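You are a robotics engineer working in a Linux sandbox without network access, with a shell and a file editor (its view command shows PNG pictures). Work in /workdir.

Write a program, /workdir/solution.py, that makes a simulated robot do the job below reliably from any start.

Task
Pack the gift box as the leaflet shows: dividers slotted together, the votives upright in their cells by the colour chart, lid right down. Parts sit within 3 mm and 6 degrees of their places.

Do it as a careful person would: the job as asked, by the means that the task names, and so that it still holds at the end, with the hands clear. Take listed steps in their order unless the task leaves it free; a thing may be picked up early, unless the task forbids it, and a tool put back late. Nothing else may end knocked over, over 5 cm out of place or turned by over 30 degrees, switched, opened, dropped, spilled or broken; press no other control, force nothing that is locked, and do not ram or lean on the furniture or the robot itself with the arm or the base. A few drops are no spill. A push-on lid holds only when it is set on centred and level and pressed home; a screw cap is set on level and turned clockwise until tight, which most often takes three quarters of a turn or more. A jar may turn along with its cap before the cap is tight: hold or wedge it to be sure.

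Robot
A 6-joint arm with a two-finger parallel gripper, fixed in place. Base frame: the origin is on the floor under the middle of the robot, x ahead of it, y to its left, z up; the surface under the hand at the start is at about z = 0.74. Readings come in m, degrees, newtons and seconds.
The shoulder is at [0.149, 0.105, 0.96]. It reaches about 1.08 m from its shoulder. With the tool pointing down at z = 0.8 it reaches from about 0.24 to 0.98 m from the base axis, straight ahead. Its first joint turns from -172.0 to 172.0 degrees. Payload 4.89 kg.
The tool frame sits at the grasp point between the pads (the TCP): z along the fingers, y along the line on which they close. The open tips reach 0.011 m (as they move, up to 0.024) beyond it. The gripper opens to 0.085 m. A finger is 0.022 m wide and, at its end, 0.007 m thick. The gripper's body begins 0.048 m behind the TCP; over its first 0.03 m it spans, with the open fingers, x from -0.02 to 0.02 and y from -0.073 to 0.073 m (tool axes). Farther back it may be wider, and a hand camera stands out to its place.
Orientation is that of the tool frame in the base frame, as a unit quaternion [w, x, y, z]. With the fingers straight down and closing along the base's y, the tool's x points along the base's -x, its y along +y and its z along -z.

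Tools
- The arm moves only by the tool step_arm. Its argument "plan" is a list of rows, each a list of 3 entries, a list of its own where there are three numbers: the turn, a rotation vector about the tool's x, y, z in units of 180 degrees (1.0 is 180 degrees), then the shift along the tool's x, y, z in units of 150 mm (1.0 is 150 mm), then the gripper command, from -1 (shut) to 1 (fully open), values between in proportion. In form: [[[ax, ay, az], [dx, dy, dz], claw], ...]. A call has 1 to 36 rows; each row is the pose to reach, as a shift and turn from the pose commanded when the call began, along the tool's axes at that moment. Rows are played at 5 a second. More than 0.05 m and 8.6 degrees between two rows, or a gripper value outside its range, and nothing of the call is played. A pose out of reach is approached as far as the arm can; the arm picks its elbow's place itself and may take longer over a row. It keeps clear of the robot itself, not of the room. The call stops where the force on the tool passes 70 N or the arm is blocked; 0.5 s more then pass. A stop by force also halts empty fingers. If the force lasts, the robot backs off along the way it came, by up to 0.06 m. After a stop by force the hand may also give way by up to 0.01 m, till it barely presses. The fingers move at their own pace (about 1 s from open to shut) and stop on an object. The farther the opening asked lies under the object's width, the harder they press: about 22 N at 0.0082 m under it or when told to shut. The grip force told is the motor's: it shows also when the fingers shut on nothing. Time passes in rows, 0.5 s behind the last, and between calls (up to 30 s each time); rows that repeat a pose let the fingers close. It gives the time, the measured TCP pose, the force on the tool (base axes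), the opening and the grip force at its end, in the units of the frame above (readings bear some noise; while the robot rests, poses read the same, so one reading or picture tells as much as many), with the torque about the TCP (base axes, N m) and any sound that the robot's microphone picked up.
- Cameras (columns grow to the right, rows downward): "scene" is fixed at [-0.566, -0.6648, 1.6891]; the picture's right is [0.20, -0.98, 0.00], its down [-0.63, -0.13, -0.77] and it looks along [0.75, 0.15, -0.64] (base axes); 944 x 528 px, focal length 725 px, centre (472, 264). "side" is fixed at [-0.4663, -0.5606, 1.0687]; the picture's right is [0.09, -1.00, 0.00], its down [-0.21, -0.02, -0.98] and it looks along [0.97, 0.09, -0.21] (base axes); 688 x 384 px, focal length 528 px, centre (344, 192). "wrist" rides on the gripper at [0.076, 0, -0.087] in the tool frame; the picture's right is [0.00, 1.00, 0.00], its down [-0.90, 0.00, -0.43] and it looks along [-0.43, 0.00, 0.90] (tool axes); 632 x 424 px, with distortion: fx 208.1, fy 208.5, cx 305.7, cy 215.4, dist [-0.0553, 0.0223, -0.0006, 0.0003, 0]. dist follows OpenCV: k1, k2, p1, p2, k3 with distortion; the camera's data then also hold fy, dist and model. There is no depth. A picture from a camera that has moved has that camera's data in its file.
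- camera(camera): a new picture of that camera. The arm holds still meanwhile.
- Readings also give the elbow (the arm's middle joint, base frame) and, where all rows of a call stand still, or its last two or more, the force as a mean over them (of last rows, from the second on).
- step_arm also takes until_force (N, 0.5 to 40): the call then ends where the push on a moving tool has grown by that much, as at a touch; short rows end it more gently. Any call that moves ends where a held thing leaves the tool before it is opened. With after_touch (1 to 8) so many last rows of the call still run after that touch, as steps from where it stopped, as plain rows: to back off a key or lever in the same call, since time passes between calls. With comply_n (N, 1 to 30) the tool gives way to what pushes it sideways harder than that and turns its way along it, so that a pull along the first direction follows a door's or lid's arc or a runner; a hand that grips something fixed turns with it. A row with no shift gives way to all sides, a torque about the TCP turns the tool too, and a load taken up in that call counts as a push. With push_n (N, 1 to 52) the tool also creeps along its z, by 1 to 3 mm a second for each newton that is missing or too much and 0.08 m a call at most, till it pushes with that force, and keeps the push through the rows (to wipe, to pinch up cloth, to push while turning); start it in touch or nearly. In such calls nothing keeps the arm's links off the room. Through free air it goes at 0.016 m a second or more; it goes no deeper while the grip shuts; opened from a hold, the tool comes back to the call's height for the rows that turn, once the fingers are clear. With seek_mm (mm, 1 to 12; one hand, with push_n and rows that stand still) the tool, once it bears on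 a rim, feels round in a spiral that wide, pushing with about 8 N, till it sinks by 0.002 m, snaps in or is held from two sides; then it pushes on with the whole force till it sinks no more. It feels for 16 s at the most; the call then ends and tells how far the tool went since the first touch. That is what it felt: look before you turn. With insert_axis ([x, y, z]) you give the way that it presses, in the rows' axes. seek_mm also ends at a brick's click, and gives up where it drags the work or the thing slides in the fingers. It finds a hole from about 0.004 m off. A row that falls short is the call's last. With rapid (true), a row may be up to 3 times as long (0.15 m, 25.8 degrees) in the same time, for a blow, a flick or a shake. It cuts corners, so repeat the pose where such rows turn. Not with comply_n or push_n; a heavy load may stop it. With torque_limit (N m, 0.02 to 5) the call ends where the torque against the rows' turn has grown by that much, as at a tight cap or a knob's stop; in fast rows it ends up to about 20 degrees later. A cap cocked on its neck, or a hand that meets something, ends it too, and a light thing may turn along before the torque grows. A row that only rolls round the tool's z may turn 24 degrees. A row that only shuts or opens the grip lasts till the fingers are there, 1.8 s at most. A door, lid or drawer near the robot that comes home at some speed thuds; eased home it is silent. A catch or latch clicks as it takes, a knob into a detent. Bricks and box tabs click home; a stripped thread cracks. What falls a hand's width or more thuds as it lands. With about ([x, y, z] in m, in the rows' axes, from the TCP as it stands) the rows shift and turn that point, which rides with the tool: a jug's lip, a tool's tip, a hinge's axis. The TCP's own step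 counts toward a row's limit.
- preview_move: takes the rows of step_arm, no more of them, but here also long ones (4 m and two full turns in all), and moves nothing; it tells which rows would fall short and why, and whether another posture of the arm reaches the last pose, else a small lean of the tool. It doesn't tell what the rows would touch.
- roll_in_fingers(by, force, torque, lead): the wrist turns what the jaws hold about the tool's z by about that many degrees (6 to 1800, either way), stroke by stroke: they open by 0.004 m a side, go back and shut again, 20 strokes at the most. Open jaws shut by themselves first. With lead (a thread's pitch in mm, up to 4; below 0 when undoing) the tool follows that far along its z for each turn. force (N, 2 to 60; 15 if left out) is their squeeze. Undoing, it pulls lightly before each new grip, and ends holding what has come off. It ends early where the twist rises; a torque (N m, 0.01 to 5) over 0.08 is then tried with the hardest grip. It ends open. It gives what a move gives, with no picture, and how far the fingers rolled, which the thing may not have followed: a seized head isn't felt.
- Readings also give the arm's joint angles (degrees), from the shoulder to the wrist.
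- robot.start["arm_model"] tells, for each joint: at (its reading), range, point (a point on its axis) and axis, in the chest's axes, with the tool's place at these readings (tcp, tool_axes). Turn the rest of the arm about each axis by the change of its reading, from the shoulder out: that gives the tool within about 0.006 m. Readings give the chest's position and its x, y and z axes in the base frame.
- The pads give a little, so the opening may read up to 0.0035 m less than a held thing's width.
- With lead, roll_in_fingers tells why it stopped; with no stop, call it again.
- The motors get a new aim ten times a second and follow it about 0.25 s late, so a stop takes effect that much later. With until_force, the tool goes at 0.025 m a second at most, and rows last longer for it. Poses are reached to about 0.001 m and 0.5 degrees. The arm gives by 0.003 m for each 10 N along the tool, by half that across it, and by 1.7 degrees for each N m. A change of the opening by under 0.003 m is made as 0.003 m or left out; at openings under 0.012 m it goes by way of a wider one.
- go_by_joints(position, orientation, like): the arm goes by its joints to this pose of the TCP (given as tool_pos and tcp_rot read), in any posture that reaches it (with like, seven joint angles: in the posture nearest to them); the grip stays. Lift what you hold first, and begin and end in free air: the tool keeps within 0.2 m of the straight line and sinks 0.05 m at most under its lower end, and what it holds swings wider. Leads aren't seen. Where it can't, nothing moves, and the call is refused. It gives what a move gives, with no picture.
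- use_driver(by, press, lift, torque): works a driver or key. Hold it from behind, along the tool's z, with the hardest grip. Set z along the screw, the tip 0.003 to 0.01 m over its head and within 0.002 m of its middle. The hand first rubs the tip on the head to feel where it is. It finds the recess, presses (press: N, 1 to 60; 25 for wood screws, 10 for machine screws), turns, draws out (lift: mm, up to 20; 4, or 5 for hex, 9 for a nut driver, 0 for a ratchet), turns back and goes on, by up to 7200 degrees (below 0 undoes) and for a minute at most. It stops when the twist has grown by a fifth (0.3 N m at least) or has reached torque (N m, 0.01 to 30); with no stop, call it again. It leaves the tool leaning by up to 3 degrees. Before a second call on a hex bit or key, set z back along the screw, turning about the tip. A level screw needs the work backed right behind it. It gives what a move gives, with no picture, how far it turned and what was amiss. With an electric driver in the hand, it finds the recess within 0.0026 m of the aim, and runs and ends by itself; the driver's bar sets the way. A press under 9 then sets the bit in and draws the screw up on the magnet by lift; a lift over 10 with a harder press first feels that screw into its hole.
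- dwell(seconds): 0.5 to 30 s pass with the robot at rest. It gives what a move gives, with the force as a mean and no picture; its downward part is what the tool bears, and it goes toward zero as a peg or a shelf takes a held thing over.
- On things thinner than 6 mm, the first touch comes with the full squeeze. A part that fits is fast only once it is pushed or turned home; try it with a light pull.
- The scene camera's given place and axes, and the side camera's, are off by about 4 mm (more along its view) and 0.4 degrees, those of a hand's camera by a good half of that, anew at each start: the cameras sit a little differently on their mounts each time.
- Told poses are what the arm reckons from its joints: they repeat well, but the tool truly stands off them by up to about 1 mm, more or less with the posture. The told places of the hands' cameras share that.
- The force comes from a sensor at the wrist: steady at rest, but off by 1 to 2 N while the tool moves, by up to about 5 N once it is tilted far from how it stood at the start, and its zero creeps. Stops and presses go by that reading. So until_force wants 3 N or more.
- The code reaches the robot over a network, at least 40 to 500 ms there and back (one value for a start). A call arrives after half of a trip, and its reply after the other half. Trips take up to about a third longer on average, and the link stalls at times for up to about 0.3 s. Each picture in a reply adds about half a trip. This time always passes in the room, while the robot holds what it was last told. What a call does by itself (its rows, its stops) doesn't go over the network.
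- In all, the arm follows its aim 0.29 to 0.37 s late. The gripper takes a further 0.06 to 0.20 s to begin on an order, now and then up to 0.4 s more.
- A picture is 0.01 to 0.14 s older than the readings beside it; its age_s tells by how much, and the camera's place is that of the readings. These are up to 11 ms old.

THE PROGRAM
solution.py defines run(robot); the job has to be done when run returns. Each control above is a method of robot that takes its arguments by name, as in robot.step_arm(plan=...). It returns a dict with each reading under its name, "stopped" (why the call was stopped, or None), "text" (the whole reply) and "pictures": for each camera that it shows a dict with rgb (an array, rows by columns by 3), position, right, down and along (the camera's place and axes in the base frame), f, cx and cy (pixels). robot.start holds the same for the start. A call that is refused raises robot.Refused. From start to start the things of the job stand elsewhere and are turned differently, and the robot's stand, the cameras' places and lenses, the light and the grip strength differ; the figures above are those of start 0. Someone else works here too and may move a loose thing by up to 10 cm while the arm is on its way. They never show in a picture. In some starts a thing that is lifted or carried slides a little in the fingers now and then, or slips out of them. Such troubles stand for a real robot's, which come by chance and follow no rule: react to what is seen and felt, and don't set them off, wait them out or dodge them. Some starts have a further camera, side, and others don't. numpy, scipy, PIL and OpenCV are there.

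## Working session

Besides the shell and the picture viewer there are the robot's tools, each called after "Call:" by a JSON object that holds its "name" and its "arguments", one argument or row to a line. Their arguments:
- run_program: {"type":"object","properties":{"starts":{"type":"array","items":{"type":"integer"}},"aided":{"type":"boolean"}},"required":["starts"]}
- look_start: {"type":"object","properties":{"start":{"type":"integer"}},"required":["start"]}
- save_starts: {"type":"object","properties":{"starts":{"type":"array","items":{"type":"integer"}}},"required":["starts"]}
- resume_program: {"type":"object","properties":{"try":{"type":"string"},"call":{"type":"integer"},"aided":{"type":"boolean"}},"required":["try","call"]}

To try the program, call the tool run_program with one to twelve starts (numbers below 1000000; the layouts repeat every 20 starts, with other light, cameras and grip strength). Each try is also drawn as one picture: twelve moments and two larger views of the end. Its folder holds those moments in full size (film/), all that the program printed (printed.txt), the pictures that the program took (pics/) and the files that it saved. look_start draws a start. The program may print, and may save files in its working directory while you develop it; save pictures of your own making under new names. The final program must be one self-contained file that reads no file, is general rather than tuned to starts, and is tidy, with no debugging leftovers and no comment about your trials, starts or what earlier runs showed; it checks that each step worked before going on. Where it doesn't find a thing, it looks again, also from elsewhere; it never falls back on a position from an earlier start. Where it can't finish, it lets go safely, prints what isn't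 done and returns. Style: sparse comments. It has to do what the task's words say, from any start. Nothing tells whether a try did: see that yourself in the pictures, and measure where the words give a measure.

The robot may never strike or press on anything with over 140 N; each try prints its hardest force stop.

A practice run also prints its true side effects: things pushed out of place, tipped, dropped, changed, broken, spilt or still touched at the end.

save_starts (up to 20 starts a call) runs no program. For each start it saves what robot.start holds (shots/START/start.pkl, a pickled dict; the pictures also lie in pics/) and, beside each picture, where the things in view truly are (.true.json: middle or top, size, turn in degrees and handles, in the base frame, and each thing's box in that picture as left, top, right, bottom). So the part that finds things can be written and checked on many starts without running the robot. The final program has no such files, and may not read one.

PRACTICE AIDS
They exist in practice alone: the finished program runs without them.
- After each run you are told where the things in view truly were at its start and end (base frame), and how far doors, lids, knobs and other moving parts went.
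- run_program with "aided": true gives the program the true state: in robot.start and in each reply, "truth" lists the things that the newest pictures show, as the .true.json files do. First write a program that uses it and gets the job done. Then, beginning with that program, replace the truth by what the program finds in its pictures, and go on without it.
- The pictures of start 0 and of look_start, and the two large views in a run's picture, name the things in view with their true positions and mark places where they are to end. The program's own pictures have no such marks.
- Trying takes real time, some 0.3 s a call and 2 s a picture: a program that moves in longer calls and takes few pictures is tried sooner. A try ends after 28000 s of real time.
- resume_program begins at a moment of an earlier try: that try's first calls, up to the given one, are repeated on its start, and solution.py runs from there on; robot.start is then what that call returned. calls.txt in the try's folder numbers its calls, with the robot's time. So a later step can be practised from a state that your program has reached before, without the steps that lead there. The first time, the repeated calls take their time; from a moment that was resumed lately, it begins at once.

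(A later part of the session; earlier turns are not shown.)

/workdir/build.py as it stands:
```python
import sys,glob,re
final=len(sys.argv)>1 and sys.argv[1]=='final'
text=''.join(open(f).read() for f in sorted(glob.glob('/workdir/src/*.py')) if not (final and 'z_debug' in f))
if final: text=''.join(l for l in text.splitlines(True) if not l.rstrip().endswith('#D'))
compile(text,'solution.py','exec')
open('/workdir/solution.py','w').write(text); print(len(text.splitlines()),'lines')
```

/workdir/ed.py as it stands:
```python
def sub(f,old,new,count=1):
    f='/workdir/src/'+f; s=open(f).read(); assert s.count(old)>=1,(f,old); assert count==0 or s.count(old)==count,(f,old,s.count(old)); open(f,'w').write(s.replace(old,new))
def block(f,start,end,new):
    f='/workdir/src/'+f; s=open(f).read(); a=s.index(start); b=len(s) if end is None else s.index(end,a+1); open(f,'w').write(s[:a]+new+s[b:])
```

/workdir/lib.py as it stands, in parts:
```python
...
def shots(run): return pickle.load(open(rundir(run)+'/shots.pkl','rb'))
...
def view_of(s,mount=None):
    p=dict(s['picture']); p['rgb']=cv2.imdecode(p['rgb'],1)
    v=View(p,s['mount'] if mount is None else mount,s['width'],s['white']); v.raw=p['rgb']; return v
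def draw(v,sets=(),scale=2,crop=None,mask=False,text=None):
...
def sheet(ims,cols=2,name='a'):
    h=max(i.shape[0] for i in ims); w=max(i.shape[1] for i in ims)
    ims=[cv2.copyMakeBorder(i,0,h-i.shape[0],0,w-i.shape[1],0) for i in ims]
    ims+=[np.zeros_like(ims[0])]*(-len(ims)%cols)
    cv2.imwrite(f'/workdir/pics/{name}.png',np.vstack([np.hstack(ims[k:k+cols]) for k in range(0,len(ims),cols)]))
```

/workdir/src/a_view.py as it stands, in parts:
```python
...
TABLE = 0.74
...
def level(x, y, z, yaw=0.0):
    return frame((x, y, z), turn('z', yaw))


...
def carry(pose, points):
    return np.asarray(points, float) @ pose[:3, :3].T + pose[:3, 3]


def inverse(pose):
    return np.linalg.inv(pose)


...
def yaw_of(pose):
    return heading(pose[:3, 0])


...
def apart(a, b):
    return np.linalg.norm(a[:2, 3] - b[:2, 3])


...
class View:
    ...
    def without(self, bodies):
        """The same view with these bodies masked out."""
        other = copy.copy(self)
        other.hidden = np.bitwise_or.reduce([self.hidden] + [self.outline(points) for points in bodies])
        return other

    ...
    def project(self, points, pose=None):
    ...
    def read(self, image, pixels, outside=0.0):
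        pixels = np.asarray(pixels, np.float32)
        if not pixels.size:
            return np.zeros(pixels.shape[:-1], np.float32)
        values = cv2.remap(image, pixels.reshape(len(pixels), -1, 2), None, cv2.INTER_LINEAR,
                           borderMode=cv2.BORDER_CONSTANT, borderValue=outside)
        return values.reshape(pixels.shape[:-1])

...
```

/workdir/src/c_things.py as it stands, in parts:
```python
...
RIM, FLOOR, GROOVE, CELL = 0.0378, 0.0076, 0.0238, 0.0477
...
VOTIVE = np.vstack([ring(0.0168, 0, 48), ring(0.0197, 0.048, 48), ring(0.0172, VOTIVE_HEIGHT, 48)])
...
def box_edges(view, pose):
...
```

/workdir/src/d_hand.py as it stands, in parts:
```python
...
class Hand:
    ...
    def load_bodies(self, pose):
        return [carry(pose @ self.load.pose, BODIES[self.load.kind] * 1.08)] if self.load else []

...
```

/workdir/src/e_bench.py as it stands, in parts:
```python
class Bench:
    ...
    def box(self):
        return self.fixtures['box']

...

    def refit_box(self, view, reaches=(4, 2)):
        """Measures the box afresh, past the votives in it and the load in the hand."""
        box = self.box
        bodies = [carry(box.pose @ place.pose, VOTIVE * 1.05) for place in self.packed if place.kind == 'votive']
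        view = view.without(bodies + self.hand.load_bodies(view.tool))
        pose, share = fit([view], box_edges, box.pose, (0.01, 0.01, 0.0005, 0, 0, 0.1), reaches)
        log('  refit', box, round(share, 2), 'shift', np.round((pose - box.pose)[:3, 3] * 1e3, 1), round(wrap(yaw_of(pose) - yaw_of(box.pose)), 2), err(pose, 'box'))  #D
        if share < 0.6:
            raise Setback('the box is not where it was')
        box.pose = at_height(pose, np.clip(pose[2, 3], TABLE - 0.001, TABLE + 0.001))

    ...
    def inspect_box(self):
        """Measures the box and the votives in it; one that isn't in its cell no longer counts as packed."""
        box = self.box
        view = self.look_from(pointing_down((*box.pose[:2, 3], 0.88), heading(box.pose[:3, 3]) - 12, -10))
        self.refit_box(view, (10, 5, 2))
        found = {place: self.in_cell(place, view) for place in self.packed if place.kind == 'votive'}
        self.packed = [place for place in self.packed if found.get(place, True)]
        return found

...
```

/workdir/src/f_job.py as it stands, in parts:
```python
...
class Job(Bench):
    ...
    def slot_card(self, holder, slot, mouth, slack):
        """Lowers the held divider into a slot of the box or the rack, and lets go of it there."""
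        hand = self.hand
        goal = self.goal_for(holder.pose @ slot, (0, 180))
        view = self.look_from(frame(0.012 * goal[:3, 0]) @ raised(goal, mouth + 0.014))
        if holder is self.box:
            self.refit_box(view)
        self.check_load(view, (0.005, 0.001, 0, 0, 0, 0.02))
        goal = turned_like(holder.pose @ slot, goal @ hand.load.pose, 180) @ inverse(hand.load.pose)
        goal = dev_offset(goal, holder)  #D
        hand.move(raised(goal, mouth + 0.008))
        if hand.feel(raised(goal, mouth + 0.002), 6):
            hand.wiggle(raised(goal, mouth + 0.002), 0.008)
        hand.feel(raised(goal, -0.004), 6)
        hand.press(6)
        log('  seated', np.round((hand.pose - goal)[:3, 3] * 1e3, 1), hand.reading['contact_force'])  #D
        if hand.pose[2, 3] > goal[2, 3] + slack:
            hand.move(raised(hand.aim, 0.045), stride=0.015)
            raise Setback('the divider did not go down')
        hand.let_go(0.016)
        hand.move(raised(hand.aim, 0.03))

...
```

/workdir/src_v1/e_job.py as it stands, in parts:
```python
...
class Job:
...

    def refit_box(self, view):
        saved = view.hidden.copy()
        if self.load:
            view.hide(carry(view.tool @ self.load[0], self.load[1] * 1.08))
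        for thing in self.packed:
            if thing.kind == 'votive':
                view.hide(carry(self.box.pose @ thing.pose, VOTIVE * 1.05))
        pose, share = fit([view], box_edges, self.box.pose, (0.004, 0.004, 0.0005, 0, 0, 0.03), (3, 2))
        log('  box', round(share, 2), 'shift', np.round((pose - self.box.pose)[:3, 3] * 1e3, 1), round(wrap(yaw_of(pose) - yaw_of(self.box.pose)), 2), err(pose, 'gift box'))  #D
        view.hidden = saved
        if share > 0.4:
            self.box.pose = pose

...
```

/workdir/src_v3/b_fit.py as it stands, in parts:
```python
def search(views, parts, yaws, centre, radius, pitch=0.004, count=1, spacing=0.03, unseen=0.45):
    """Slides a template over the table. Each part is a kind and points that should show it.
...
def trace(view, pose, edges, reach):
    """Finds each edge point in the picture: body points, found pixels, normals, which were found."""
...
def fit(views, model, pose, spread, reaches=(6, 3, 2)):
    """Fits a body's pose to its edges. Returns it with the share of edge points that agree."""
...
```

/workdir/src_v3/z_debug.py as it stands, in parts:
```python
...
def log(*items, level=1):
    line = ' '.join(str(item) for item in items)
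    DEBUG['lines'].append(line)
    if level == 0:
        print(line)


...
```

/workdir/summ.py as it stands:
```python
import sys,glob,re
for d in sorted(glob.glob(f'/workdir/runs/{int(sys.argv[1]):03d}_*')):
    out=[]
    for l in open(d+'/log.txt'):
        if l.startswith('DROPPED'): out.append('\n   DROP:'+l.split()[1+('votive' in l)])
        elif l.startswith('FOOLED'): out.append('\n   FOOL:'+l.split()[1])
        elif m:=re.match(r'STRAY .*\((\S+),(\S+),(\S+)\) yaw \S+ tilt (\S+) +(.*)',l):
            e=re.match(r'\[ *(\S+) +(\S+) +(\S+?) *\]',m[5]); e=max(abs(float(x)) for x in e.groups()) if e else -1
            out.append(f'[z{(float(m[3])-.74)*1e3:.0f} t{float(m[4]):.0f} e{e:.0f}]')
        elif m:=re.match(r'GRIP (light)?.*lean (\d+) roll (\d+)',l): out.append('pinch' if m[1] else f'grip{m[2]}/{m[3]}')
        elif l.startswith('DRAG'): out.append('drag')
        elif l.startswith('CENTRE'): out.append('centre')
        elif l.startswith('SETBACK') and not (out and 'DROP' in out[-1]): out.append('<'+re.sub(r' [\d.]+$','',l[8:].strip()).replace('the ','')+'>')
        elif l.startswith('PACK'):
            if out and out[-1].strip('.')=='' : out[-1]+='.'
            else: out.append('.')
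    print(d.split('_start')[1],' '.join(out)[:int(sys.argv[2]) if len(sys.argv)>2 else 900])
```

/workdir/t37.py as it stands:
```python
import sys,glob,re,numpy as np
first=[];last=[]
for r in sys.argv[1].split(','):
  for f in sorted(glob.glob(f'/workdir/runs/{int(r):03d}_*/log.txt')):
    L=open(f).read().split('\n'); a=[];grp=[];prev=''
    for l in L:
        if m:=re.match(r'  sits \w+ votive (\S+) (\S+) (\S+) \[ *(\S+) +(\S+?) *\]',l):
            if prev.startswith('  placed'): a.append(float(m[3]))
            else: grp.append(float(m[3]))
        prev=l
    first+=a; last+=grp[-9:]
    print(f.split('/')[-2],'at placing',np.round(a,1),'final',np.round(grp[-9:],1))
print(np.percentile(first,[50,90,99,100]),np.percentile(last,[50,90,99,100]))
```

```bash
cd /workdir && python3 summ.py 33; python3 t36.py 33 | cut -c1-150; python3 t37.py 33 | tail -1
```

```text
73 ..............
74 ..............
75 ..............
76 ..............
77 ....... <pink votive is not where it was> ........
78 ........ <blue votive slipped out of fingers> . <blue votive is not where it was> .......
79 ..............
80 ..............
81 ............. <box is not where it was> <box is not where it was> <box is not where it was> <box is not where it was> <box is not where it was> <box is not where it was> <box is not where it was> .
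82 ..............
83 ..............
84 ..............
033_start73 t=452/452 votives [0.9 1.  1.  1.1 1.3 1.4 1.4 1.5 1.5] tilt 0 cards [1.1 0.5 1.1 1.1] lid [ 1.  0. 30.] 0 0.0
033_start74 t=526/526 votives [0.  0.5 0.7 0.8 0.8 1.  1.5 1.5 1.9] tilt 0 cards [0.6 0.6 0.6 0.6] lid [ 0.  0. 30.] 0 0.0
033_start75 t=425/425 votives [0.6 0.6 0.8 1.  1.  1.4 1.6 1.8 2. ] tilt 0 cards [0.3 1.  0.3 0.3] lid [ 1. -1. 30.] 0 0.0
033_start76 t=494/494 votives [0.2 0.9 1.  1.4 1.6 1.7 2.1 2.1 2.3] tilt 0 cards [0.8 0.7 1.  1.4] lid [ 0.  1. 30.] 0 0.0
033_start77 t=460/460 votives [0.5 0.5 0.6 0.6 0.6 0.8 0.8 1.  1.5] tilt 0 cards [0.3 0.3 0.3 1.1] lid [ 1.  0. 30.] 0 0.0
033_start78 t=481/481 votives [0.6 0.8 0.8 0.8 0.9 0.9 1.1 1.2 1.4] tilt 0 cards [0.4 1.  0.7 0.8] lid [-1.  0. 30.] 0 1.0
033_start79 t=488/488 votives [0.  0.3 0.3 0.5 0.7 0.9 0.9 1.  1.2] tilt 0 cards [0.5 0.5 0.5 1. ] lid [ 0.  0. 30.] 0 0.0
033_start80 t=451/451 votives [0.4 0.6 0.6 0.7 1.  1.1 1.2 1.7 1.7] tilt 0 cards [1.3 0.3 1.  0.7] lid [ 1. -1. 30.] 0 0.0
033_start81 t=584/584 votives [0.4 0.5 0.6 0.8 1.  1.1 1.4 1.4 2.1] tilt 0 cards [0.2 0.2 0.2 0.2] lid [ 0. -1. 30.] 0 0.0
033_start82 t=521/521 votives [0.6 0.6 0.8 1.  1.  1.  1.  1.2 1.4] tilt 0 cards [0.3 0.3 0.3 0.3] lid [ 0.  1. 30.] 0 -1.0
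033_start83 t=520/520 votives [0.3 0.3 0.3 0.5 0.6 0.6 1.  1.3 1.3] tilt 0 cards [0.5 0.5 0.5 1. ] lid [ 0.  0. 30.] 0 0.0
033_start84 t=453/453 votives [0.3 0.6 0.8 0.8 0.8 0.8 0.8 1.  1.6] tilt 0 cards [0.4 0.7 0.7 0.4] lid [ 0.  1. 30.] 0 0.0
[0.94 1.6  2.1  2.31]
[0.7  1.13 1.4  1.6 ] [0.7  1.13 1.4  1.4 ]
```

```bash
cd /workdir && grep -n -B9 -A1 'SETBACK' runs/033_start81/log.txt | grep -E 'box|SETB' | cut -c1-170 | head -40; grep -E '^  refit box' runs/033_start81/log.txt | awk '{printf "%s ",$3}'; echo; python3 stats.py 28,33
```

```text
434-  refit box 0.52 shift [ 0.2 -0.2 -0.1] 0.04 #72 [truth-est [-0.6  0.7  0.2] yaw 0.1 tilt 0]
435:SETBACK the box is not where it was 445.1
474-  refit box 0.56 shift [-0.1 -0.3  0.1] 0.14 #77 [truth-est [-0.6  0.7  0.1] yaw -0.1 tilt 0]
475:SETBACK the box is not where it was 460.9
514-  refit box 0.57 shift [-0.3 -0.  -0.1] 0.13 #82 [truth-est [-0.6  0.9  0.1] yaw -0.0 tilt 0]
515:SETBACK the box is not where it was 476.7
542-  refit box 0.6 shift [-0.3  0.2  0. ] 0.98 #86 [truth-est [-0.6  0.6 -0. ] yaw 0.0 tilt 0]
543:SETBACK the box is not where it was 490.5
582-  refit box 0.54 shift [-0.   0.2  0.1] 0.16 #91 [truth-est [-0.7  0.6  0.2] yaw -0.1 tilt 0]
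583:SETBACK the box is not where it was 506.3
622-  refit box 0.54 shift [ 0.1 -1.1 -0.3] 1.12 #96 [truth-est [-0.9  1.8  0.5] yaw -1.0 tilt 0]
623:SETBACK the box is not where it was 522.0
650-  refit box 0.52 shift [ 0.   0.1 -0.2] 0.87 #100 [truth-est [-0.8  0.6  0.2] yaw 0.1 tilt 0]
651:SETBACK the box is not where it was 536.0
1.0 1.0 1.0 1.0 1.0 1.0 1.0 1.0 1.0 1.0 1.0 1.0 1.0 1.0 1.0 1.0 1.0 1.0 1.0 1.0 1.0 1.0 1.0 1.0 1.0 1.0 1.0 0.67 0.52 0.6 0.56 0.91 0.57 0.6 0.92 0.54 0.9 0.54 0.52 0.85 0.71 1.0 
calib                  n=  16 low 0.97 0.97 0.97 0.97 (28.56) med 0.98 high 1.00 1.00 1.00 (33.82)
dip down               n=  36 low 0.01 0.01 0.01 0.01 (33.73) med 0.02 high 0.03 0.03 0.04 (33.79)
dip up                 n=  32 low 0.25 0.29 0.29 0.29 (33.74) med 0.32 high 0.38 0.38 0.39 (28.58)
find box               n=  77 low 0.35 0.35 0.37 0.37 (28.57) med 0.59 high 0.81 0.82 0.82 (33.78)
find chart             n=  61 low 0.62 0.62 0.62 0.63 (33.78) med 0.78 high 0.93 0.93 0.93 (33.84)
find chart close       n=  16 low 0.98 0.99 0.99 0.99 (28.57) med 1.00 high 1.00 1.00 1.00 (33.83)
find leaflet           n=  61 low 0.74 0.74 0.74 0.75 (33.73) med 0.84 high 0.95 0.95 0.95 (33.81)
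find lid               n=  61 low 0.59 0.59 0.60 0.61 (33.80) med 0.67 high 0.73 0.74 0.74 (33.81)
find rack              n=  61 low 0.64 0.65 0.65 0.66 (33.84) med 0.73 high 0.79 0.82 0.82 (33.73)
held                   n=  80 low 0.78 0.80 0.83 0.83 (28.59) med 1.00 high 1.00 1.00 1.00 (33.84)
lid placed share       n=  16 low 0.91 0.93 0.93 0.93 (33.76) med 0.94 high 0.96 0.96 0.96 (33.80)
lid placed tilt        n=  16 low 0.10 0.10 0.10 0.10 (28.56) med 0.20 high 0.30 0.30 0.40 (28.58)
lid placed xy          n=  16 low 0.22 0.30 0.32 0.41 (33.76) med 0.61 high 0.85 1.00 1.00 (33.79)
lid placed z           n=  16 low -0.20 -0.10 -0.10 -0.10 (33.81) med -0.00 high 0.20 0.20 0.30 (33.73)
lid share              n=  45 low 0.94 0.95 0.95 0.96 (33.79) med 0.97 high 0.98 0.98 0.98 (33.82)
refit box              n= 498 low 0.52 0.52 0.54 0.54 (33.81) med 1.00 high 1.00 1.00 1.00 (33.84)
refit rack             n=  19 low 0.47 0.47 0.48 0.48 (28.58) med 0.50 high 0.58 0.58 0.59 (33.81)
sight blue             n=  99 low 0.00 0.76 0.78 0.78 (33.78) med 0.94 high 1.00 1.00 1.00 (33.84)
sight divider          n= 134 low 0.99 1.00 1.00 1.00 (33.73) med 1.00 high 1.00 1.00 1.00 (33.84)
sight lid              n=  32 low 0.87 0.90 0.91 0.92 (28.58) med 0.94 high 0.95 0.95 0.96 (33.78)
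sight pink             n=  97 low 0.00 0.81 0.82 0.83 (33.77) med 0.97 high 1.00 1.00 1.00 (33.84)
sight shift blue       n=  99 low 0.00 0.00 0.00 0.00 (33.75) med 0.42 high 2.28 2.48 2.88 (28.59)
sight shift divider    n= 134 low 0.00 0.00 0.10 0.10 (33.75) med 0.41 high 1.17 1.34 1.48 (28.57)
sight shift lid        n=  32 low 0.00 0.10 0.14 0.14 (33.82) med 0.50 high 2.04 2.68 3.14 (33.73)
sight shift pink       n=  97 low 0.00 0.00 0.00 0.10 (33.76) med 0.36 high 2.28 2.33 2.72 (33.75)
sight shift yellow     n=  96 low 0.10 0.10 0.10 0.10 (28.57) med 0.45 high 2.55 2.66 2.87 (28.59)
sight yellow           n=  96 low 0.79 0.80 0.81 0.81 (33.84) med 0.99 high 1.00 1.00 1.00 (33.84)
sits colour            n= 485 low 1.00 1.00 1.00 1.00 (28.56) med 1.00 high 1.00 1.00 1.00 (33.84)
sits off               n= 485 low 0.10 0.10 0.10 0.10 (28.57) med 0.80 high 2.10 2.30 2.40 (28.57)
sits share             n= 485 low 0.86 0.88 0.88 0.88 (28.58) med 1.00 high 1.00 1.00 1.00 (33.84)
slot ends              n=  68 low 1.00 1.00 1.00 1.00 (28.56) med 1.00 high 1.00 1.00 1.00 (33.84)
slot share             n=  68 low 0.85 0.87 0.87 0.87 (33.74) med 1.00 high 1.00 1.00 1.00 (33.84)
tamped                 n=  64 low -0.90 -0.80 -0.70 -0.60 (33.77) med 0.10 high 0.60 0.70 0.80 (33.80)
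votive other score     n= 290 low 0.09 0.09 0.09 0.09 (28.56) med 0.43 high 0.79 0.80 0.80 (33.84)
votive score           n= 250 low 0.81 0.81 0.82 0.82 (28.57) med 0.94 high 0.98 0.98 0.99 (33.81)
votive share blue      n=  66 low 0.69 0.70 0.75 0.77 (33.73) med 0.91 high 1.00 1.00 1.00 (33.84)
votive share pink      n=  67 low 0.57 0.60 0.63 0.63 (33.74) med 0.97 high 1.00 1.00 1.00 (33.84)
votive share yellow    n= 117 low 0.39 0.39 0.39 0.39 (28.57) med 0.90 high 1.00 1.00 1.00 (33.84)
```

```bash
cd /workdir && cat > t41.py <<'E'
from lib import *
run=sys.argv[1]; S=shots(run); ims=[]
for i in map(int,sys.argv[2:]):
    v=view_of(S[i]); T=S[i]['truth']
    b=[t for t in T if t['name']=='gift box'][0]; box=level(*b['centre'][:2],TABLE,b['yaw'])
    cells=[level(x,y,FLOOR) for y in (CELL,0,-CELL) for x in (-CELL,0,CELL)]
    w=v.without([carry(box@c,VOTIVE*1.05) for c in cells])
    pose,share=fit([w],box_edges,box,(0.01,0.01,0.0005,0,0,0.1),(10,5,2))
    sets=[]
    for e in box_edges(w,pose):
        pts,pix,n,found=trace(w,pose,e,2); r=((w.project(carry(pose,pts))-pix)*n).sum(1)
        sets+=[(pix[found&(abs(r)<1.2)],(0,255,0)),(pix[~found],(0,0,255)),(pix[found&(abs(r)>=1.2)],(255,0,255))]
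    c=v.project(carry(pose,(0,0,.03))).astype(int)
    w.raw=v.raw
    ims.append(draw(w,sets,scale=2.6,crop=(max(c[0]-150,0),max(c[1]-160,0),c[0]+150,c[1]+120),mask=True,text=f'#{i} {share:.2f}'))
sheet(ims,2)
E
python3 t41.py 33.81 70 72 77 86; sed -n 420,435p runs/033_start81/log.txt | cut -c1-150
```

```text
   play 11 {} 443.3 (0.3757,-0.3694,0.8802) yaw 123.41 tilt 169.9 miss [0.8 0.5 0.2] 0.15 [0.3, -0.6, 0.3] 0.0851 
   shot 71
  refit box 0.67 shift [-0.5  0.4 -0.1] 0.91 #71 [truth-est [-0.5  0.5  0.1] yaw 0.1 tilt 0]
  sits pink votive 1.0 1.0 0.6 [0.6 0.1] #71 [truth-est [0.3 0.  0.5] yaw 0.0 tilt 0]
  sits pink votive 1.0 1.0 1.1 [-0.4  1.1] #71 [truth-est [-0.1  0.4  0.5] yaw 0.0 tilt 0]
  sits pink votive 1.0 1.0 0.8 [-0.4 -0.7] #71 [truth-est [-0.5  0.6  0.5] yaw 0.0 tilt 0]
  sits blue votive 0.89 1.0 0.5 [ 0.5 -0.1] #71 [truth-est [0.5 0.  0.5] yaw 0.0 tilt 0]
  sits blue votive 0.98 1.0 0.2 [0.2 0.1] #71 [truth-est [0.4 0.  0.5] yaw 0.0 tilt 0]
  sits blue votive 0.98 1.0 0.7 [-0.  -0.7] #71 [truth-est [0.1 0.1 0.5] yaw 0.0 tilt 0]
  sits yellow votive 1.0 1.0 0.3 [0.3 0. ] #71 [truth-est [-0.4  0.5  0.5] yaw 0.0 tilt 0]
  sits yellow votive 1.0 1.0 0.6 [-0.  -0.6] #71 [truth-est [-0.4  0.5  0.5] yaw 0.0 tilt 0]
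  sits yellow votive 1.0 1.0 0.9 [ 0.4 -0.7] #71 [truth-est [-0.3 -0.2  0.5] yaw 0.0 tilt 0]
   play 2 {} 445.1 (0.3749,-0.3691,0.8802) yaw 123.57 tilt 169.9 miss [0.4 0.4 0.2] 0.24 [0.4, -0.1, -0.2] 0.0851 
   shot 72
  refit box 0.52 shift [ 0.2 -0.2 -0.1] 0.04 #72 [truth-est [-0.6  0.7  0.2] yaw 0.1 tilt 0]
SETBACK the box is not where it was 445.1
```

View /workdir/pics/a.png

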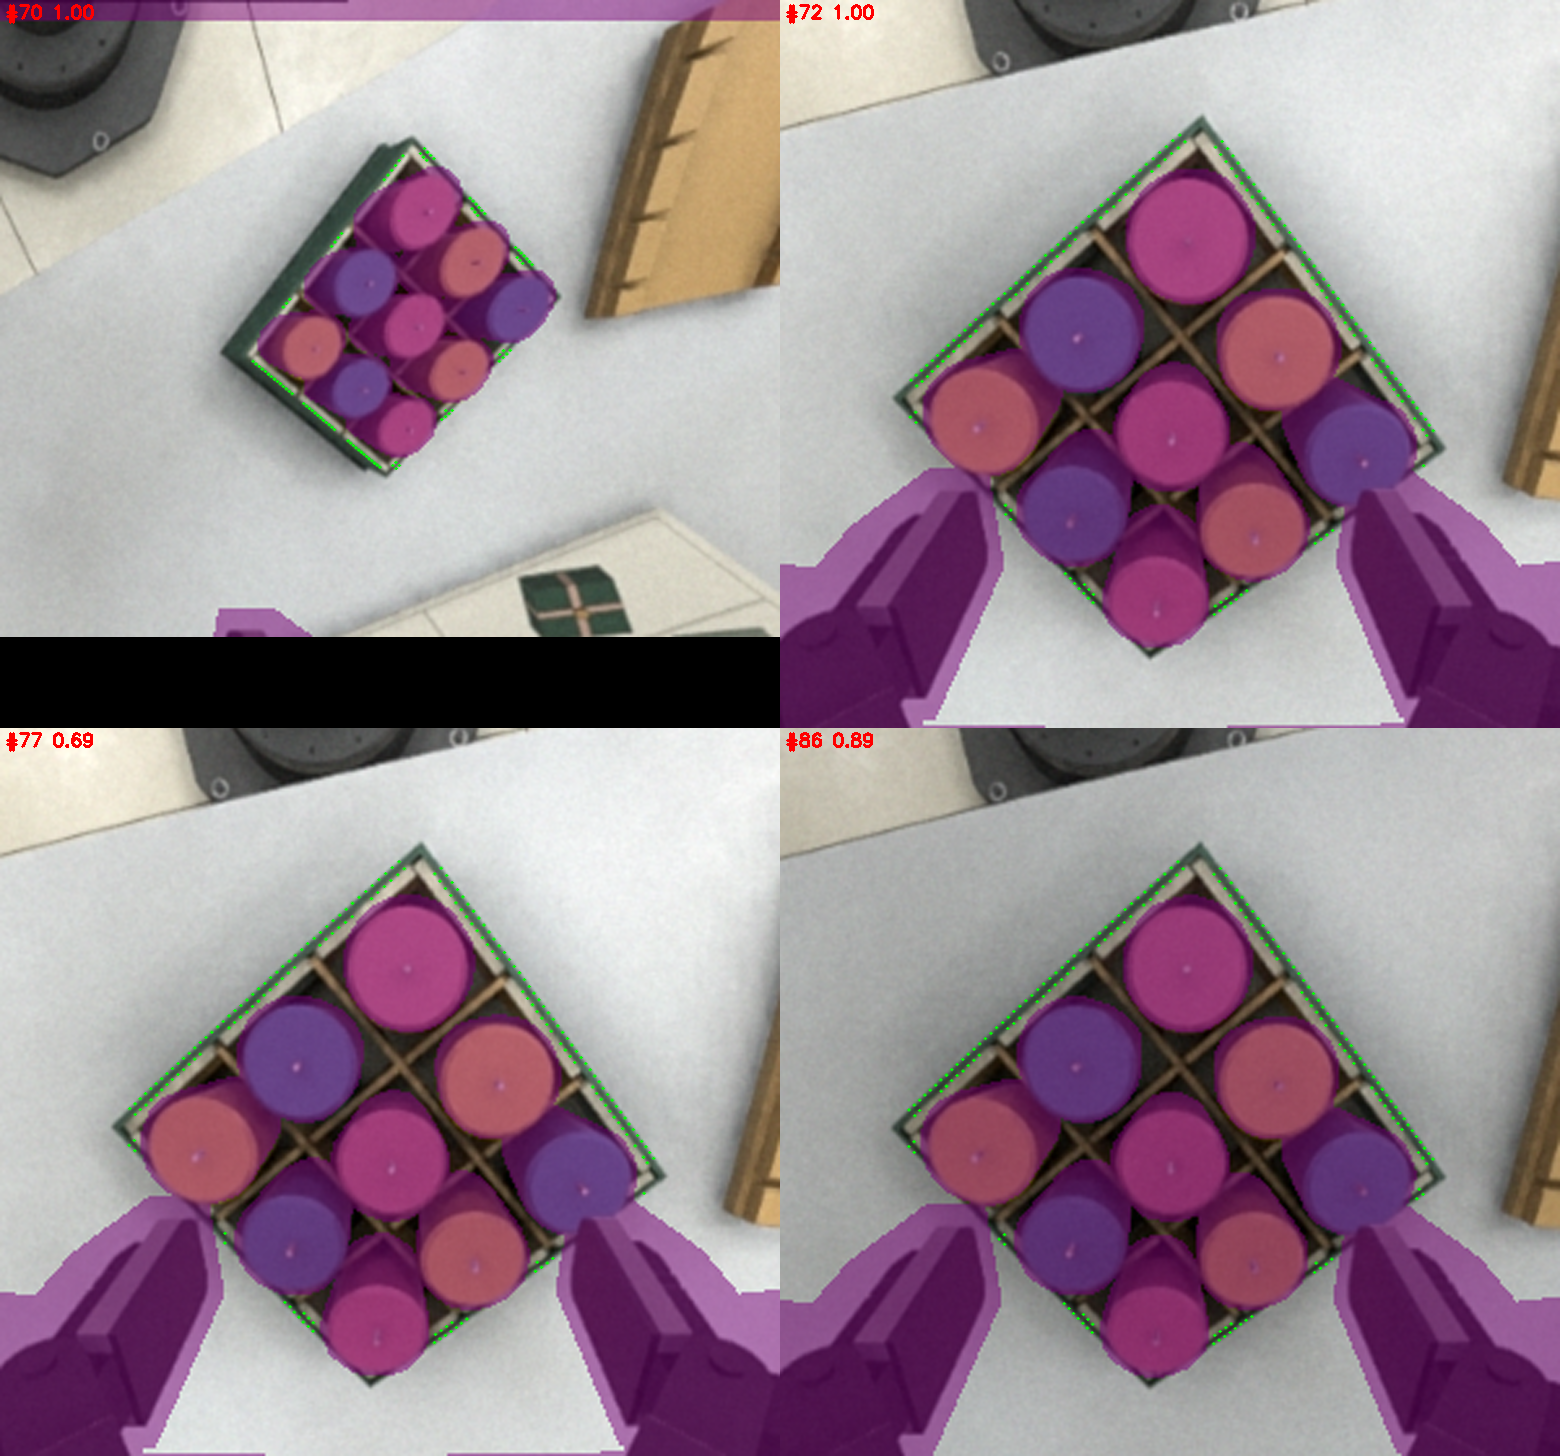

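```bash
cd /workdir && cat > t42.py <<'E'
from lib import *
import re
rng=np.random.default_rng(0)
cells=[level(x,y,FLOOR) for y in (CELL,0,-CELL) for x in (-CELL,0,CELL)]
spread=(0.01,0.01,0.0005,0,0,0.1)
res={}
for d in sorted(glob.glob('/workdir/runs/03[013]_*')):
    S=pickle.load(open(d+'/shots.pkl','rb')); L=open(d+'/log.txt').read().split('\n')
    ids=[int(re.search(r'#(\d+)',l)[1]) for k,l in enumerate(L[:-10]) if l.startswith('  refit box') and all(x.startswith('  sits') for x in L[k+1:k+10])][-1:]
    if '81' in d[-2:]: ids+= [72,77,82,86,91,96]
    for i in ids:
        v=view_of(S[i]); b=[t for t in S[i]['truth'] if t['name']=='gift box'][0]; box=level(*b['centre'][:2],TABLE,b['yaw'])
        for n in range(6):
            start=box@level(*rng.normal(0,.0015,2),0,rng.normal(0,1.5))
            w=v.without([carry(start@c,VOTIVE*1.05) for c in cells])
            for reaches in ((10,5,2),(10,5,2,2),(10,5,3,2,2),(8,4,3,2,2),(6,3,2,2)):
                pose,share=fit([w],box_edges,start,spread,reaches)
                res.setdefault(reaches,[]).append((share,apart(pose,box)*1e3,d[-2:]))
        if i==72:
            for k in (1,2,3,4):
                pose,share=fit([w],box_edges,box,spread,(10,5,2,2)[:k]); print(k,np.round((inverse(box)@pose)[:3,3]*1e3,1),round(yaw_of(inverse(box)@pose),2),round(share,2))
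for k,v in res.items():
    a=np.array([x[:2] for x in v]); print(k,len(a),'share pct',np.percentile(a[:,0],[0,2,5,10,50]).round(2),'err',np.percentile(a[:,1],[50,95,100]).round(1),{x[2] for x in v if x[0]<.8})
E
python3 t42.py
```

```text
1 [-0.3  1.2 -0.3] -0.31 0.71
2 [-0.4  0.9 -0. ] -0.28 1.0
3 [-0.4  0.9 -0. ] -0.28 1.0
4 [-0.4  0.9 -0. ] -0.28 1.0
1 [-0.7 -0.3 -1.4] 0.55 0.34
2 [-0.1  0.7 -0.2] 0.27 0.98
3 [-0.1  0.7 -0.2] 0.28 1.0
4 [-0.1  0.7 -0.2] 0.28 1.0
1 [-0.4 -0.2 -1. ] 0.54 0.72
2 [-0.2 -0.4 -0.5] 0.73 0.99
3 [-0.2 -0.4 -0.4] 0.74 0.99
4 [-0.2 -0.4 -0.4] 0.74 0.99
1 [-0.4  0.8 -0.6] 0.25 0.65
2 [-0.2  0.4 -0. ] 0.24 1.0
3 [-0.2  0.4 -0. ] 0.24 1.0
4 [-0.2  0.4 -0. ] 0.24 1.0
1 [-0.9  1.9 -0.8] 0.2 0.65
2 [-0.4  1.8 -0.1] 0.36 1.0
3 [-0.4  1.8 -0.1] 0.36 1.0
4 [-0.4  1.8 -0.1] 0.36 1.0
1 [ 0.1  0.9 -0.5] -0.0 0.76
2 [ 0.1  0.7 -0.1] 0.04 1.0
3 [ 0.1  0.7 -0.1] 0.04 1.0
4 [ 0.1  0.7 -0.1] 0.04 1.0
1 [-5.1 -2.9 -2.8] 1.89 0.17
2 [-7.4 -1.2 -0.5] 0.28 0.66
3 [-7.7 -0.9 -0.2] -0.11 0.82
4 [-7.8 -0.9 -0.2] -0.14 0.82
1 [-0.3 -0.4 -0.5] -0.55 0.66
2 [-0.2 -0.9 -0.1] -0.55 0.98
3 [-0.2 -1.  -0.1] -0.54 0.99
4 [-0.2 -1.  -0.1] -0.54 0.99
1 [ 0.3 -0.2 -0.9] -0.34 0.58
2 [ 0.3 -1.1 -0.2] -0.51 0.99
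3 [ 0.3 -1.1 -0.1] -0.51 1.0
4 [ 0.3 -1.1 -0.1] -0.51 1.0
1 [-0.9  0.7 -0.9] -0.19 0.63
2 [-1.3  0.2 -0.3] -0.08 0.98
3 [-1.2  0.2 -0.2] -0.08 1.0
4 [-1.2  0.2 -0.2] -0.08 1.0
(10, 5, 2) 150 share pct [0.25 0.34 0.4  0.67 1.  ] err [1.  7.6 7.8] {'81', '68'}
(10, 5, 2, 2) 150 share pct [0.29 0.34 0.54 0.75 1.  ] err [1.  7.7 7.9] {'81', '68'}
(10, 5, 3, 2, 2) 150 share pct [0.31 0.35 0.61 0.75 1.  ] err [1.  7.7 7.9] {'81', '68'}
(8, 4, 3, 2, 2) 150 share pct [0.53 0.98 0.99 0.99 1.  ] err [1.  1.8 7.8] {'81'}
(6, 3, 2, 2) 150 share pct [0.56 0.98 0.99 1.   1.  ] err [1.  1.3 7.8] {'79'}
```

```bash
cd /workdir && cat >> t42.py <<'E'
def staged(w,start,plans):
    fits=[]
    for reaches in plans:
        fits.append(fit([w],box_edges,start,spread,reaches))
        if fits[-1][1]>.9: break
    return max(fits,key=lambda x:x[1])
for sig in (.0007,.002,.004):
  out=[]
  for d in sorted(glob.glob('/workdir/runs/03[013]_*')):
    S=pickle.load(open(d+'/shots.pkl','rb')); L=open(d+'/log.txt').read().split('\n')
    ids=[int(re.search(r'#(\d+)',l)[1]) for k,l in enumerate(L[:-10]) if l.startswith('  refit box') and all(x.startswith('  sits') for x in L[k+1:k+10])][-1:]
    if '81' in d[-2:]: ids+= [72,77,82,86,91,96]
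    for i in ids:
        v=view_of(S[i]); b=[t for t in S[i]['truth'] if t['name']=='gift box'][0]; box=level(*b['centre'][:2],TABLE,b['yaw'])
        for n in range(8):
            start=box@level(*rng.normal(0,sig,2),0,rng.normal(0,sig*800))
            w=v.without([carry(start@c,VOTIVE*1.05) for c in cells])
            pose,share=staged(w,start,((4,2,2),(7,4,2,2),(11,5,3,2)))
            out.append((share,apart(pose,box)*1e3))
  a=np.array(out); print(sig,len(a),'good',(a[:,1]<2.6).sum(),'min share of good',a[a[:,1]<2.6,0].min().round(2),'bad',a[a[:,1]>=2.6].round(2).tolist())
E
sed -i 's/^for d in sorted(glob.glob(.\/workdir\/runs\/03\[013\]_\*.)):$/for d in []:/' t42.py; python3 t42.py; grep -h -E '^  refit box' runs/0{28,29,30,31,33}_*/log.txt | awk '$3<0.9{print $3}' | sort -n | tr '\n' ' '
```

```text
0.0007 200 good 200 min share of good 0.98 bad []
0.002 200 good 194 min share of good 0.98 bad [[0.7, 7.42], [0.81, 7.91], [0.71, 7.94], [0.79, 7.64], [0.82, 7.65], [0.82, 7.7]]
0.004 200 good 162 min share of good 0.88 bad [[0.67, 8.45], [0.67, 7.41], [0.76, 7.64], [0.73, 7.95], [0.69, 9.3], [0.72, 8.26], [0.71, 8.58], [0.72, 8.95], [0.67, 8.76], [0.67, 9.1], [0.79, 7.45], [0.71, 6.33], [0.73, 9.2], [0.71, 8.93], [0.63, 8.94], [0.47, 10.82], [0.78, 7.73], [0.79, 7.8], [0.8, 7.77], [0.37, 6.1], [0.64, 7.67], [0.7, 7.74], [0.8, 7.55], [0.38, 5.91], [0.65, 7.79], [0.79, 7.62], [0.78, 7.61], [0.47, 10.49], [0.71, 7.57], [0.81, 7.48], [0.8, 7.52], [0.8, 7.19], [0.8, 7.81], [0.81, 7.82], [0.74, 8.07], [0.71, 7.16], [0.64, 6.09], [0.71, 6.59]]
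0.0 0.0 0.0 0.0 0.0 0.0 0.0 0.0 0.0 0.0 0.0 0.03 0.04 0.05 0.06 0.07 0.08 0.09 0.09 0.1 0.12 0.15 0.29 0.52 0.52 0.54 0.54 0.56 0.57 0.6 0.6 0.67 0.71 0.85 0.89 
```

```bash
cd /workdir && cat > t43.py <<'E'
from lib import *
import re
rng=np.random.default_rng(0)
cells=[level(x,y,FLOOR) for y in (CELL,0,-CELL) for x in (-CELL,0,CELL)]
spread=(0.01,0.01,0.0005,0,0,0.1)
def staged(v,guess,reaches):
    fits=[]
    for x,y in itertools.product((0,-0.005,0.005),repeat=2):
        start=guess@level(x,y,0)
        w=v.without([carry(start@c,VOTIVE*1.05) for c in cells])
        fits.append(fit([w],box_edges,start,spread,reaches))
        if fits[-1][1]>.93: break
    return max(fits,key=lambda x:x[1])+(len(fits),)
cases=[]
for d in sorted(glob.glob('/workdir/runs/03[013]_*')):
    S=pickle.load(open(d+'/shots.pkl','rb')); L=open(d+'/log.txt').read().split('\n')
    ids=[int(re.search(r'#(\d+)',l)[1]) for k,l in enumerate(L[:-10]) if l.startswith('  refit box') and all(x.startswith('  sits') for x in L[k+1:k+10])][-1:]
    if '81' in d[-2:]: ids+= [72,77,82,86,91,96]
    for i in ids:
        b=[t for t in S[i]['truth'] if t['name']=='gift box'][0]; cases.append((view_of(S[i]),level(*b['centre'][:2],TABLE,b['yaw'])))
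for reaches in ((4,2,2),(5,3,2,2)):
 for sig in (.0007,.002,.004):
  out=[]; t=time.time()
  for v,box in cases:
        for n in range(8):
            pose,share,k=staged(v,box@level(*rng.normal(0,sig,2),0,rng.normal(0,sig*800)),reaches)
            out.append((share,apart(pose,box)*1e3,k))
  a=np.array(out); print(reaches,sig,len(a),'good',(a[:,1]<2.6).sum(),'min share of good',a[a[:,1]<2.6,0].min().round(2),'tries',a[:,2].mean().round(1),'ms',round((time.time()-t)*5),'bad',a[a[:,1]>=2.6,:2].round(2).tolist())
E
python3 t43.py
```

```text
(4, 2, 2) 0.0007 200 good 200 min share of good 0.98 tries 1.0 ms 24 bad []
(4, 2, 2) 0.002 200 good 200 min share of good 0.98 tries 1.3 ms 27 bad []
(4, 2, 2) 0.004 200 good 186 min share of good 0.62 tries 3.3 ms 65 bad [[0.41, 4.26], [0.35, 4.73], [0.69, 10.7], [0.65, 7.17], [0.33, 5.25], [0.63, 6.46], [0.35, 9.65], [0.57, 6.29], [0.44, 4.35], [0.34, 4.75], [0.44, 5.38], [0.76, 7.26], [0.3, 6.73], [0.62, 7.35]]
(5, 3, 2, 2) 0.0007 200 good 200 min share of good 0.99 tries 1.0 ms 27 bad []
(5, 3, 2, 2) 0.002 200 good 200 min share of good 0.96 tries 1.1 ms 32 bad []
(5, 3, 2, 2) 0.004 200 good 194 min share of good 0.6 tries 2.8 ms 91 bad [[0.76, 7.36], [0.34, 7.17], [0.7, 8.0], [0.36, 4.13], [0.81, 7.63], [0.76, 7.29]]
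```

```bash
cd /workdir && cat > /tmp/e.py <<'E'
from ed import *
block('e_bench.py','    def refit_box(',"        log('  refit', box",'''    def refit_box(self, view):
        """Measures the box afresh, past the votives in it and the load in the hand."""
        box, fits = self.box, []
        for x, y in itertools.product((0, -0.005, 0.005), repeat=2):
            start = box.pose @ level(x, y, 0)
            bodies = [carry(start @ place.pose, VOTIVE * 1.05) for place in self.packed if place.kind == 'votive']
            masked = view.without(bodies + self.hand.load_bodies(view.tool))
            fits.append(fit([masked], box_edges, start, (0.01, 0.01, 0.0005, 0, 0, 0.1), (5, 3, 2, 2)))
            if fits[-1][1] > 0.93:
                break
        pose, share = max(fits, key=lambda item: item[1])
''')
sub('e_bench.py','self.refit_box(view, (10, 5, 2))','self.refit_box(view)')
sub('e_bench.py',"log('  refit', box, round(share, 2), 'shift'","log('  refit', box, round(share, 2), 'tries', len(fits), 'shift'")
E
PYTHONPATH=. python3 /tmp/e.py && python3 build.py; grep -h -E '^  refit box' runs/02[3-7]_*/log.txt | awk '$3<0.93{print $3}' | sort -n | tr '\n' ' '; echo; grep -h -E '^(pink|blue|yellow) ' runs/0{28,33}_*/log.txt | awk '$2>0.7 && $3<0.72{print $1,$2,$3}' | sort | uniq -c | sort -k4 -n | tr '\n' ';' | cut -c1-1500
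```

```text
1814 lines
0.28 0.89 0.91 0.91 0.91 0.91 0.92 0.92 0.92 0.92 0.92 0.92 0.92 0.92 
      1 yellow 0.71 0.34;      1 yellow 0.75 0.36;      1 pink 0.73 0.38;      1 yellow 0.72 0.38;      1 yellow 0.71 0.39;      1 yellow 0.8 0.39;      1 yellow 0.81 0.39;      1 yellow 0.83 0.39;      1 yellow 0.84 0.39;      1 yellow 0.86 0.39;      1 pink 0.74 0.4;      1 pink 0.76 0.4;      1 yellow 0.75 0.4;      1 yellow 0.83 0.4;      1 yellow 0.89 0.4;      1 pink 0.71 0.41;      1 pink 0.73 0.41;      1 pink 0.79 0.41;      1 yellow 0.75 0.41;      1 yellow 0.77 0.42;      1 yellow 0.83 0.42;      1 yellow 0.87 0.42;      1 yellow 0.88 0.42;      1 yellow 0.89 0.42;      1 pink 0.75 0.43;      1 yellow 0.92 0.43;      2 pink 0.72 0.43;      2 yellow 0.72 0.43;      1 pink 0.71 0.44;      1 pink 0.77 0.44;      1 pink 0.78 0.44;      1 yellow 0.83 0.44;      1 yellow 0.85 0.44;      1 yellow 0.89 0.44;      1 yellow 0.9 0.44;      1 yellow 0.94 0.44;      1 pink 0.76 0.45;      1 yellow 0.78 0.45;      1 yellow 0.86 0.45;      1 yellow 0.92 0.45;      1 pink 0.75 0.46;      1 yellow 0.73 0.46;      1 yellow 0.77 0.46;      1 yellow 0.82 0.46;      1 yellow 0.89 0.46;      1 yellow 0.9 0.46;      1 pink 0.74 0.47;      1 pink 0.77 0.47;      1 yellow 0.79 0.47;      1 yellow 0.82 0.47;      1 yellow 0.89 0.47;      1 yellow 0.9 0.47;      3 yellow 0.86 0.47;      3 yellow 0.98 0.47;      1 pink 0.71 0.48;      1 pink 0.75 0.48;      1 yellow 0.9 0.48;      1 yellow 0.99 0.48;      2 yellow 0.98 0.48;      3 yellow 0.86 0.48;      1 pink 0.71 0.49;      1 yellow 0.97 0
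```

```bash
cd /workdir && python3 - <<'E'
import glob,numpy as np
T=[];F=[]
for f in sorted(glob.glob('runs/02[89]_*/log.txt')+glob.glob('runs/03*/log.txt')):
    L=[l.split() for l in open(f) if l.split()[:1] and l.split()[0] in('pink','blue','yellow')][:12]
    for k,l in enumerate(L): (F if k%4==3 else T).append((float(l[1]),float(l[2]),l[0],f[5:16]))
print(len(T),'true: low score',sorted(T)[:4],'low share',sorted(T,key=lambda t:t[1])[:6]); print('false',sorted(F)[-6:])
E
```

```text
270 true: low score [(0.84, 0.77, 'blue', '033_start75'), (0.85, 0.83, 'yellow', '033_start74'), (0.88, 0.83, 'yellow', '031_start71'), (0.88, 0.96, 'yellow', '033_start78')] low share [(0.95, 0.66, 'blue', '031_start71'), (0.92, 0.67, 'blue', '031_start71'), (0.96, 0.69, 'pink', '030_start67'), (0.93, 0.69, 'blue', '033_start73'), (0.94, 0.7, 'blue', '033_start74'), (0.94, 0.73, 'blue', '031_start72')]
false [(0.17, 0.31, 'yellow', '031_start72'), (0.17, 0.4, 'yellow', '029_start61'), (0.19, 0.26, 'yellow', '030_start68'), (0.2, 0.42, 'yellow', '033_start81'), (0.2, 0.45, 'yellow', '029_start65'), (0.3, 0.28, 'yellow', '030_start70')]
```

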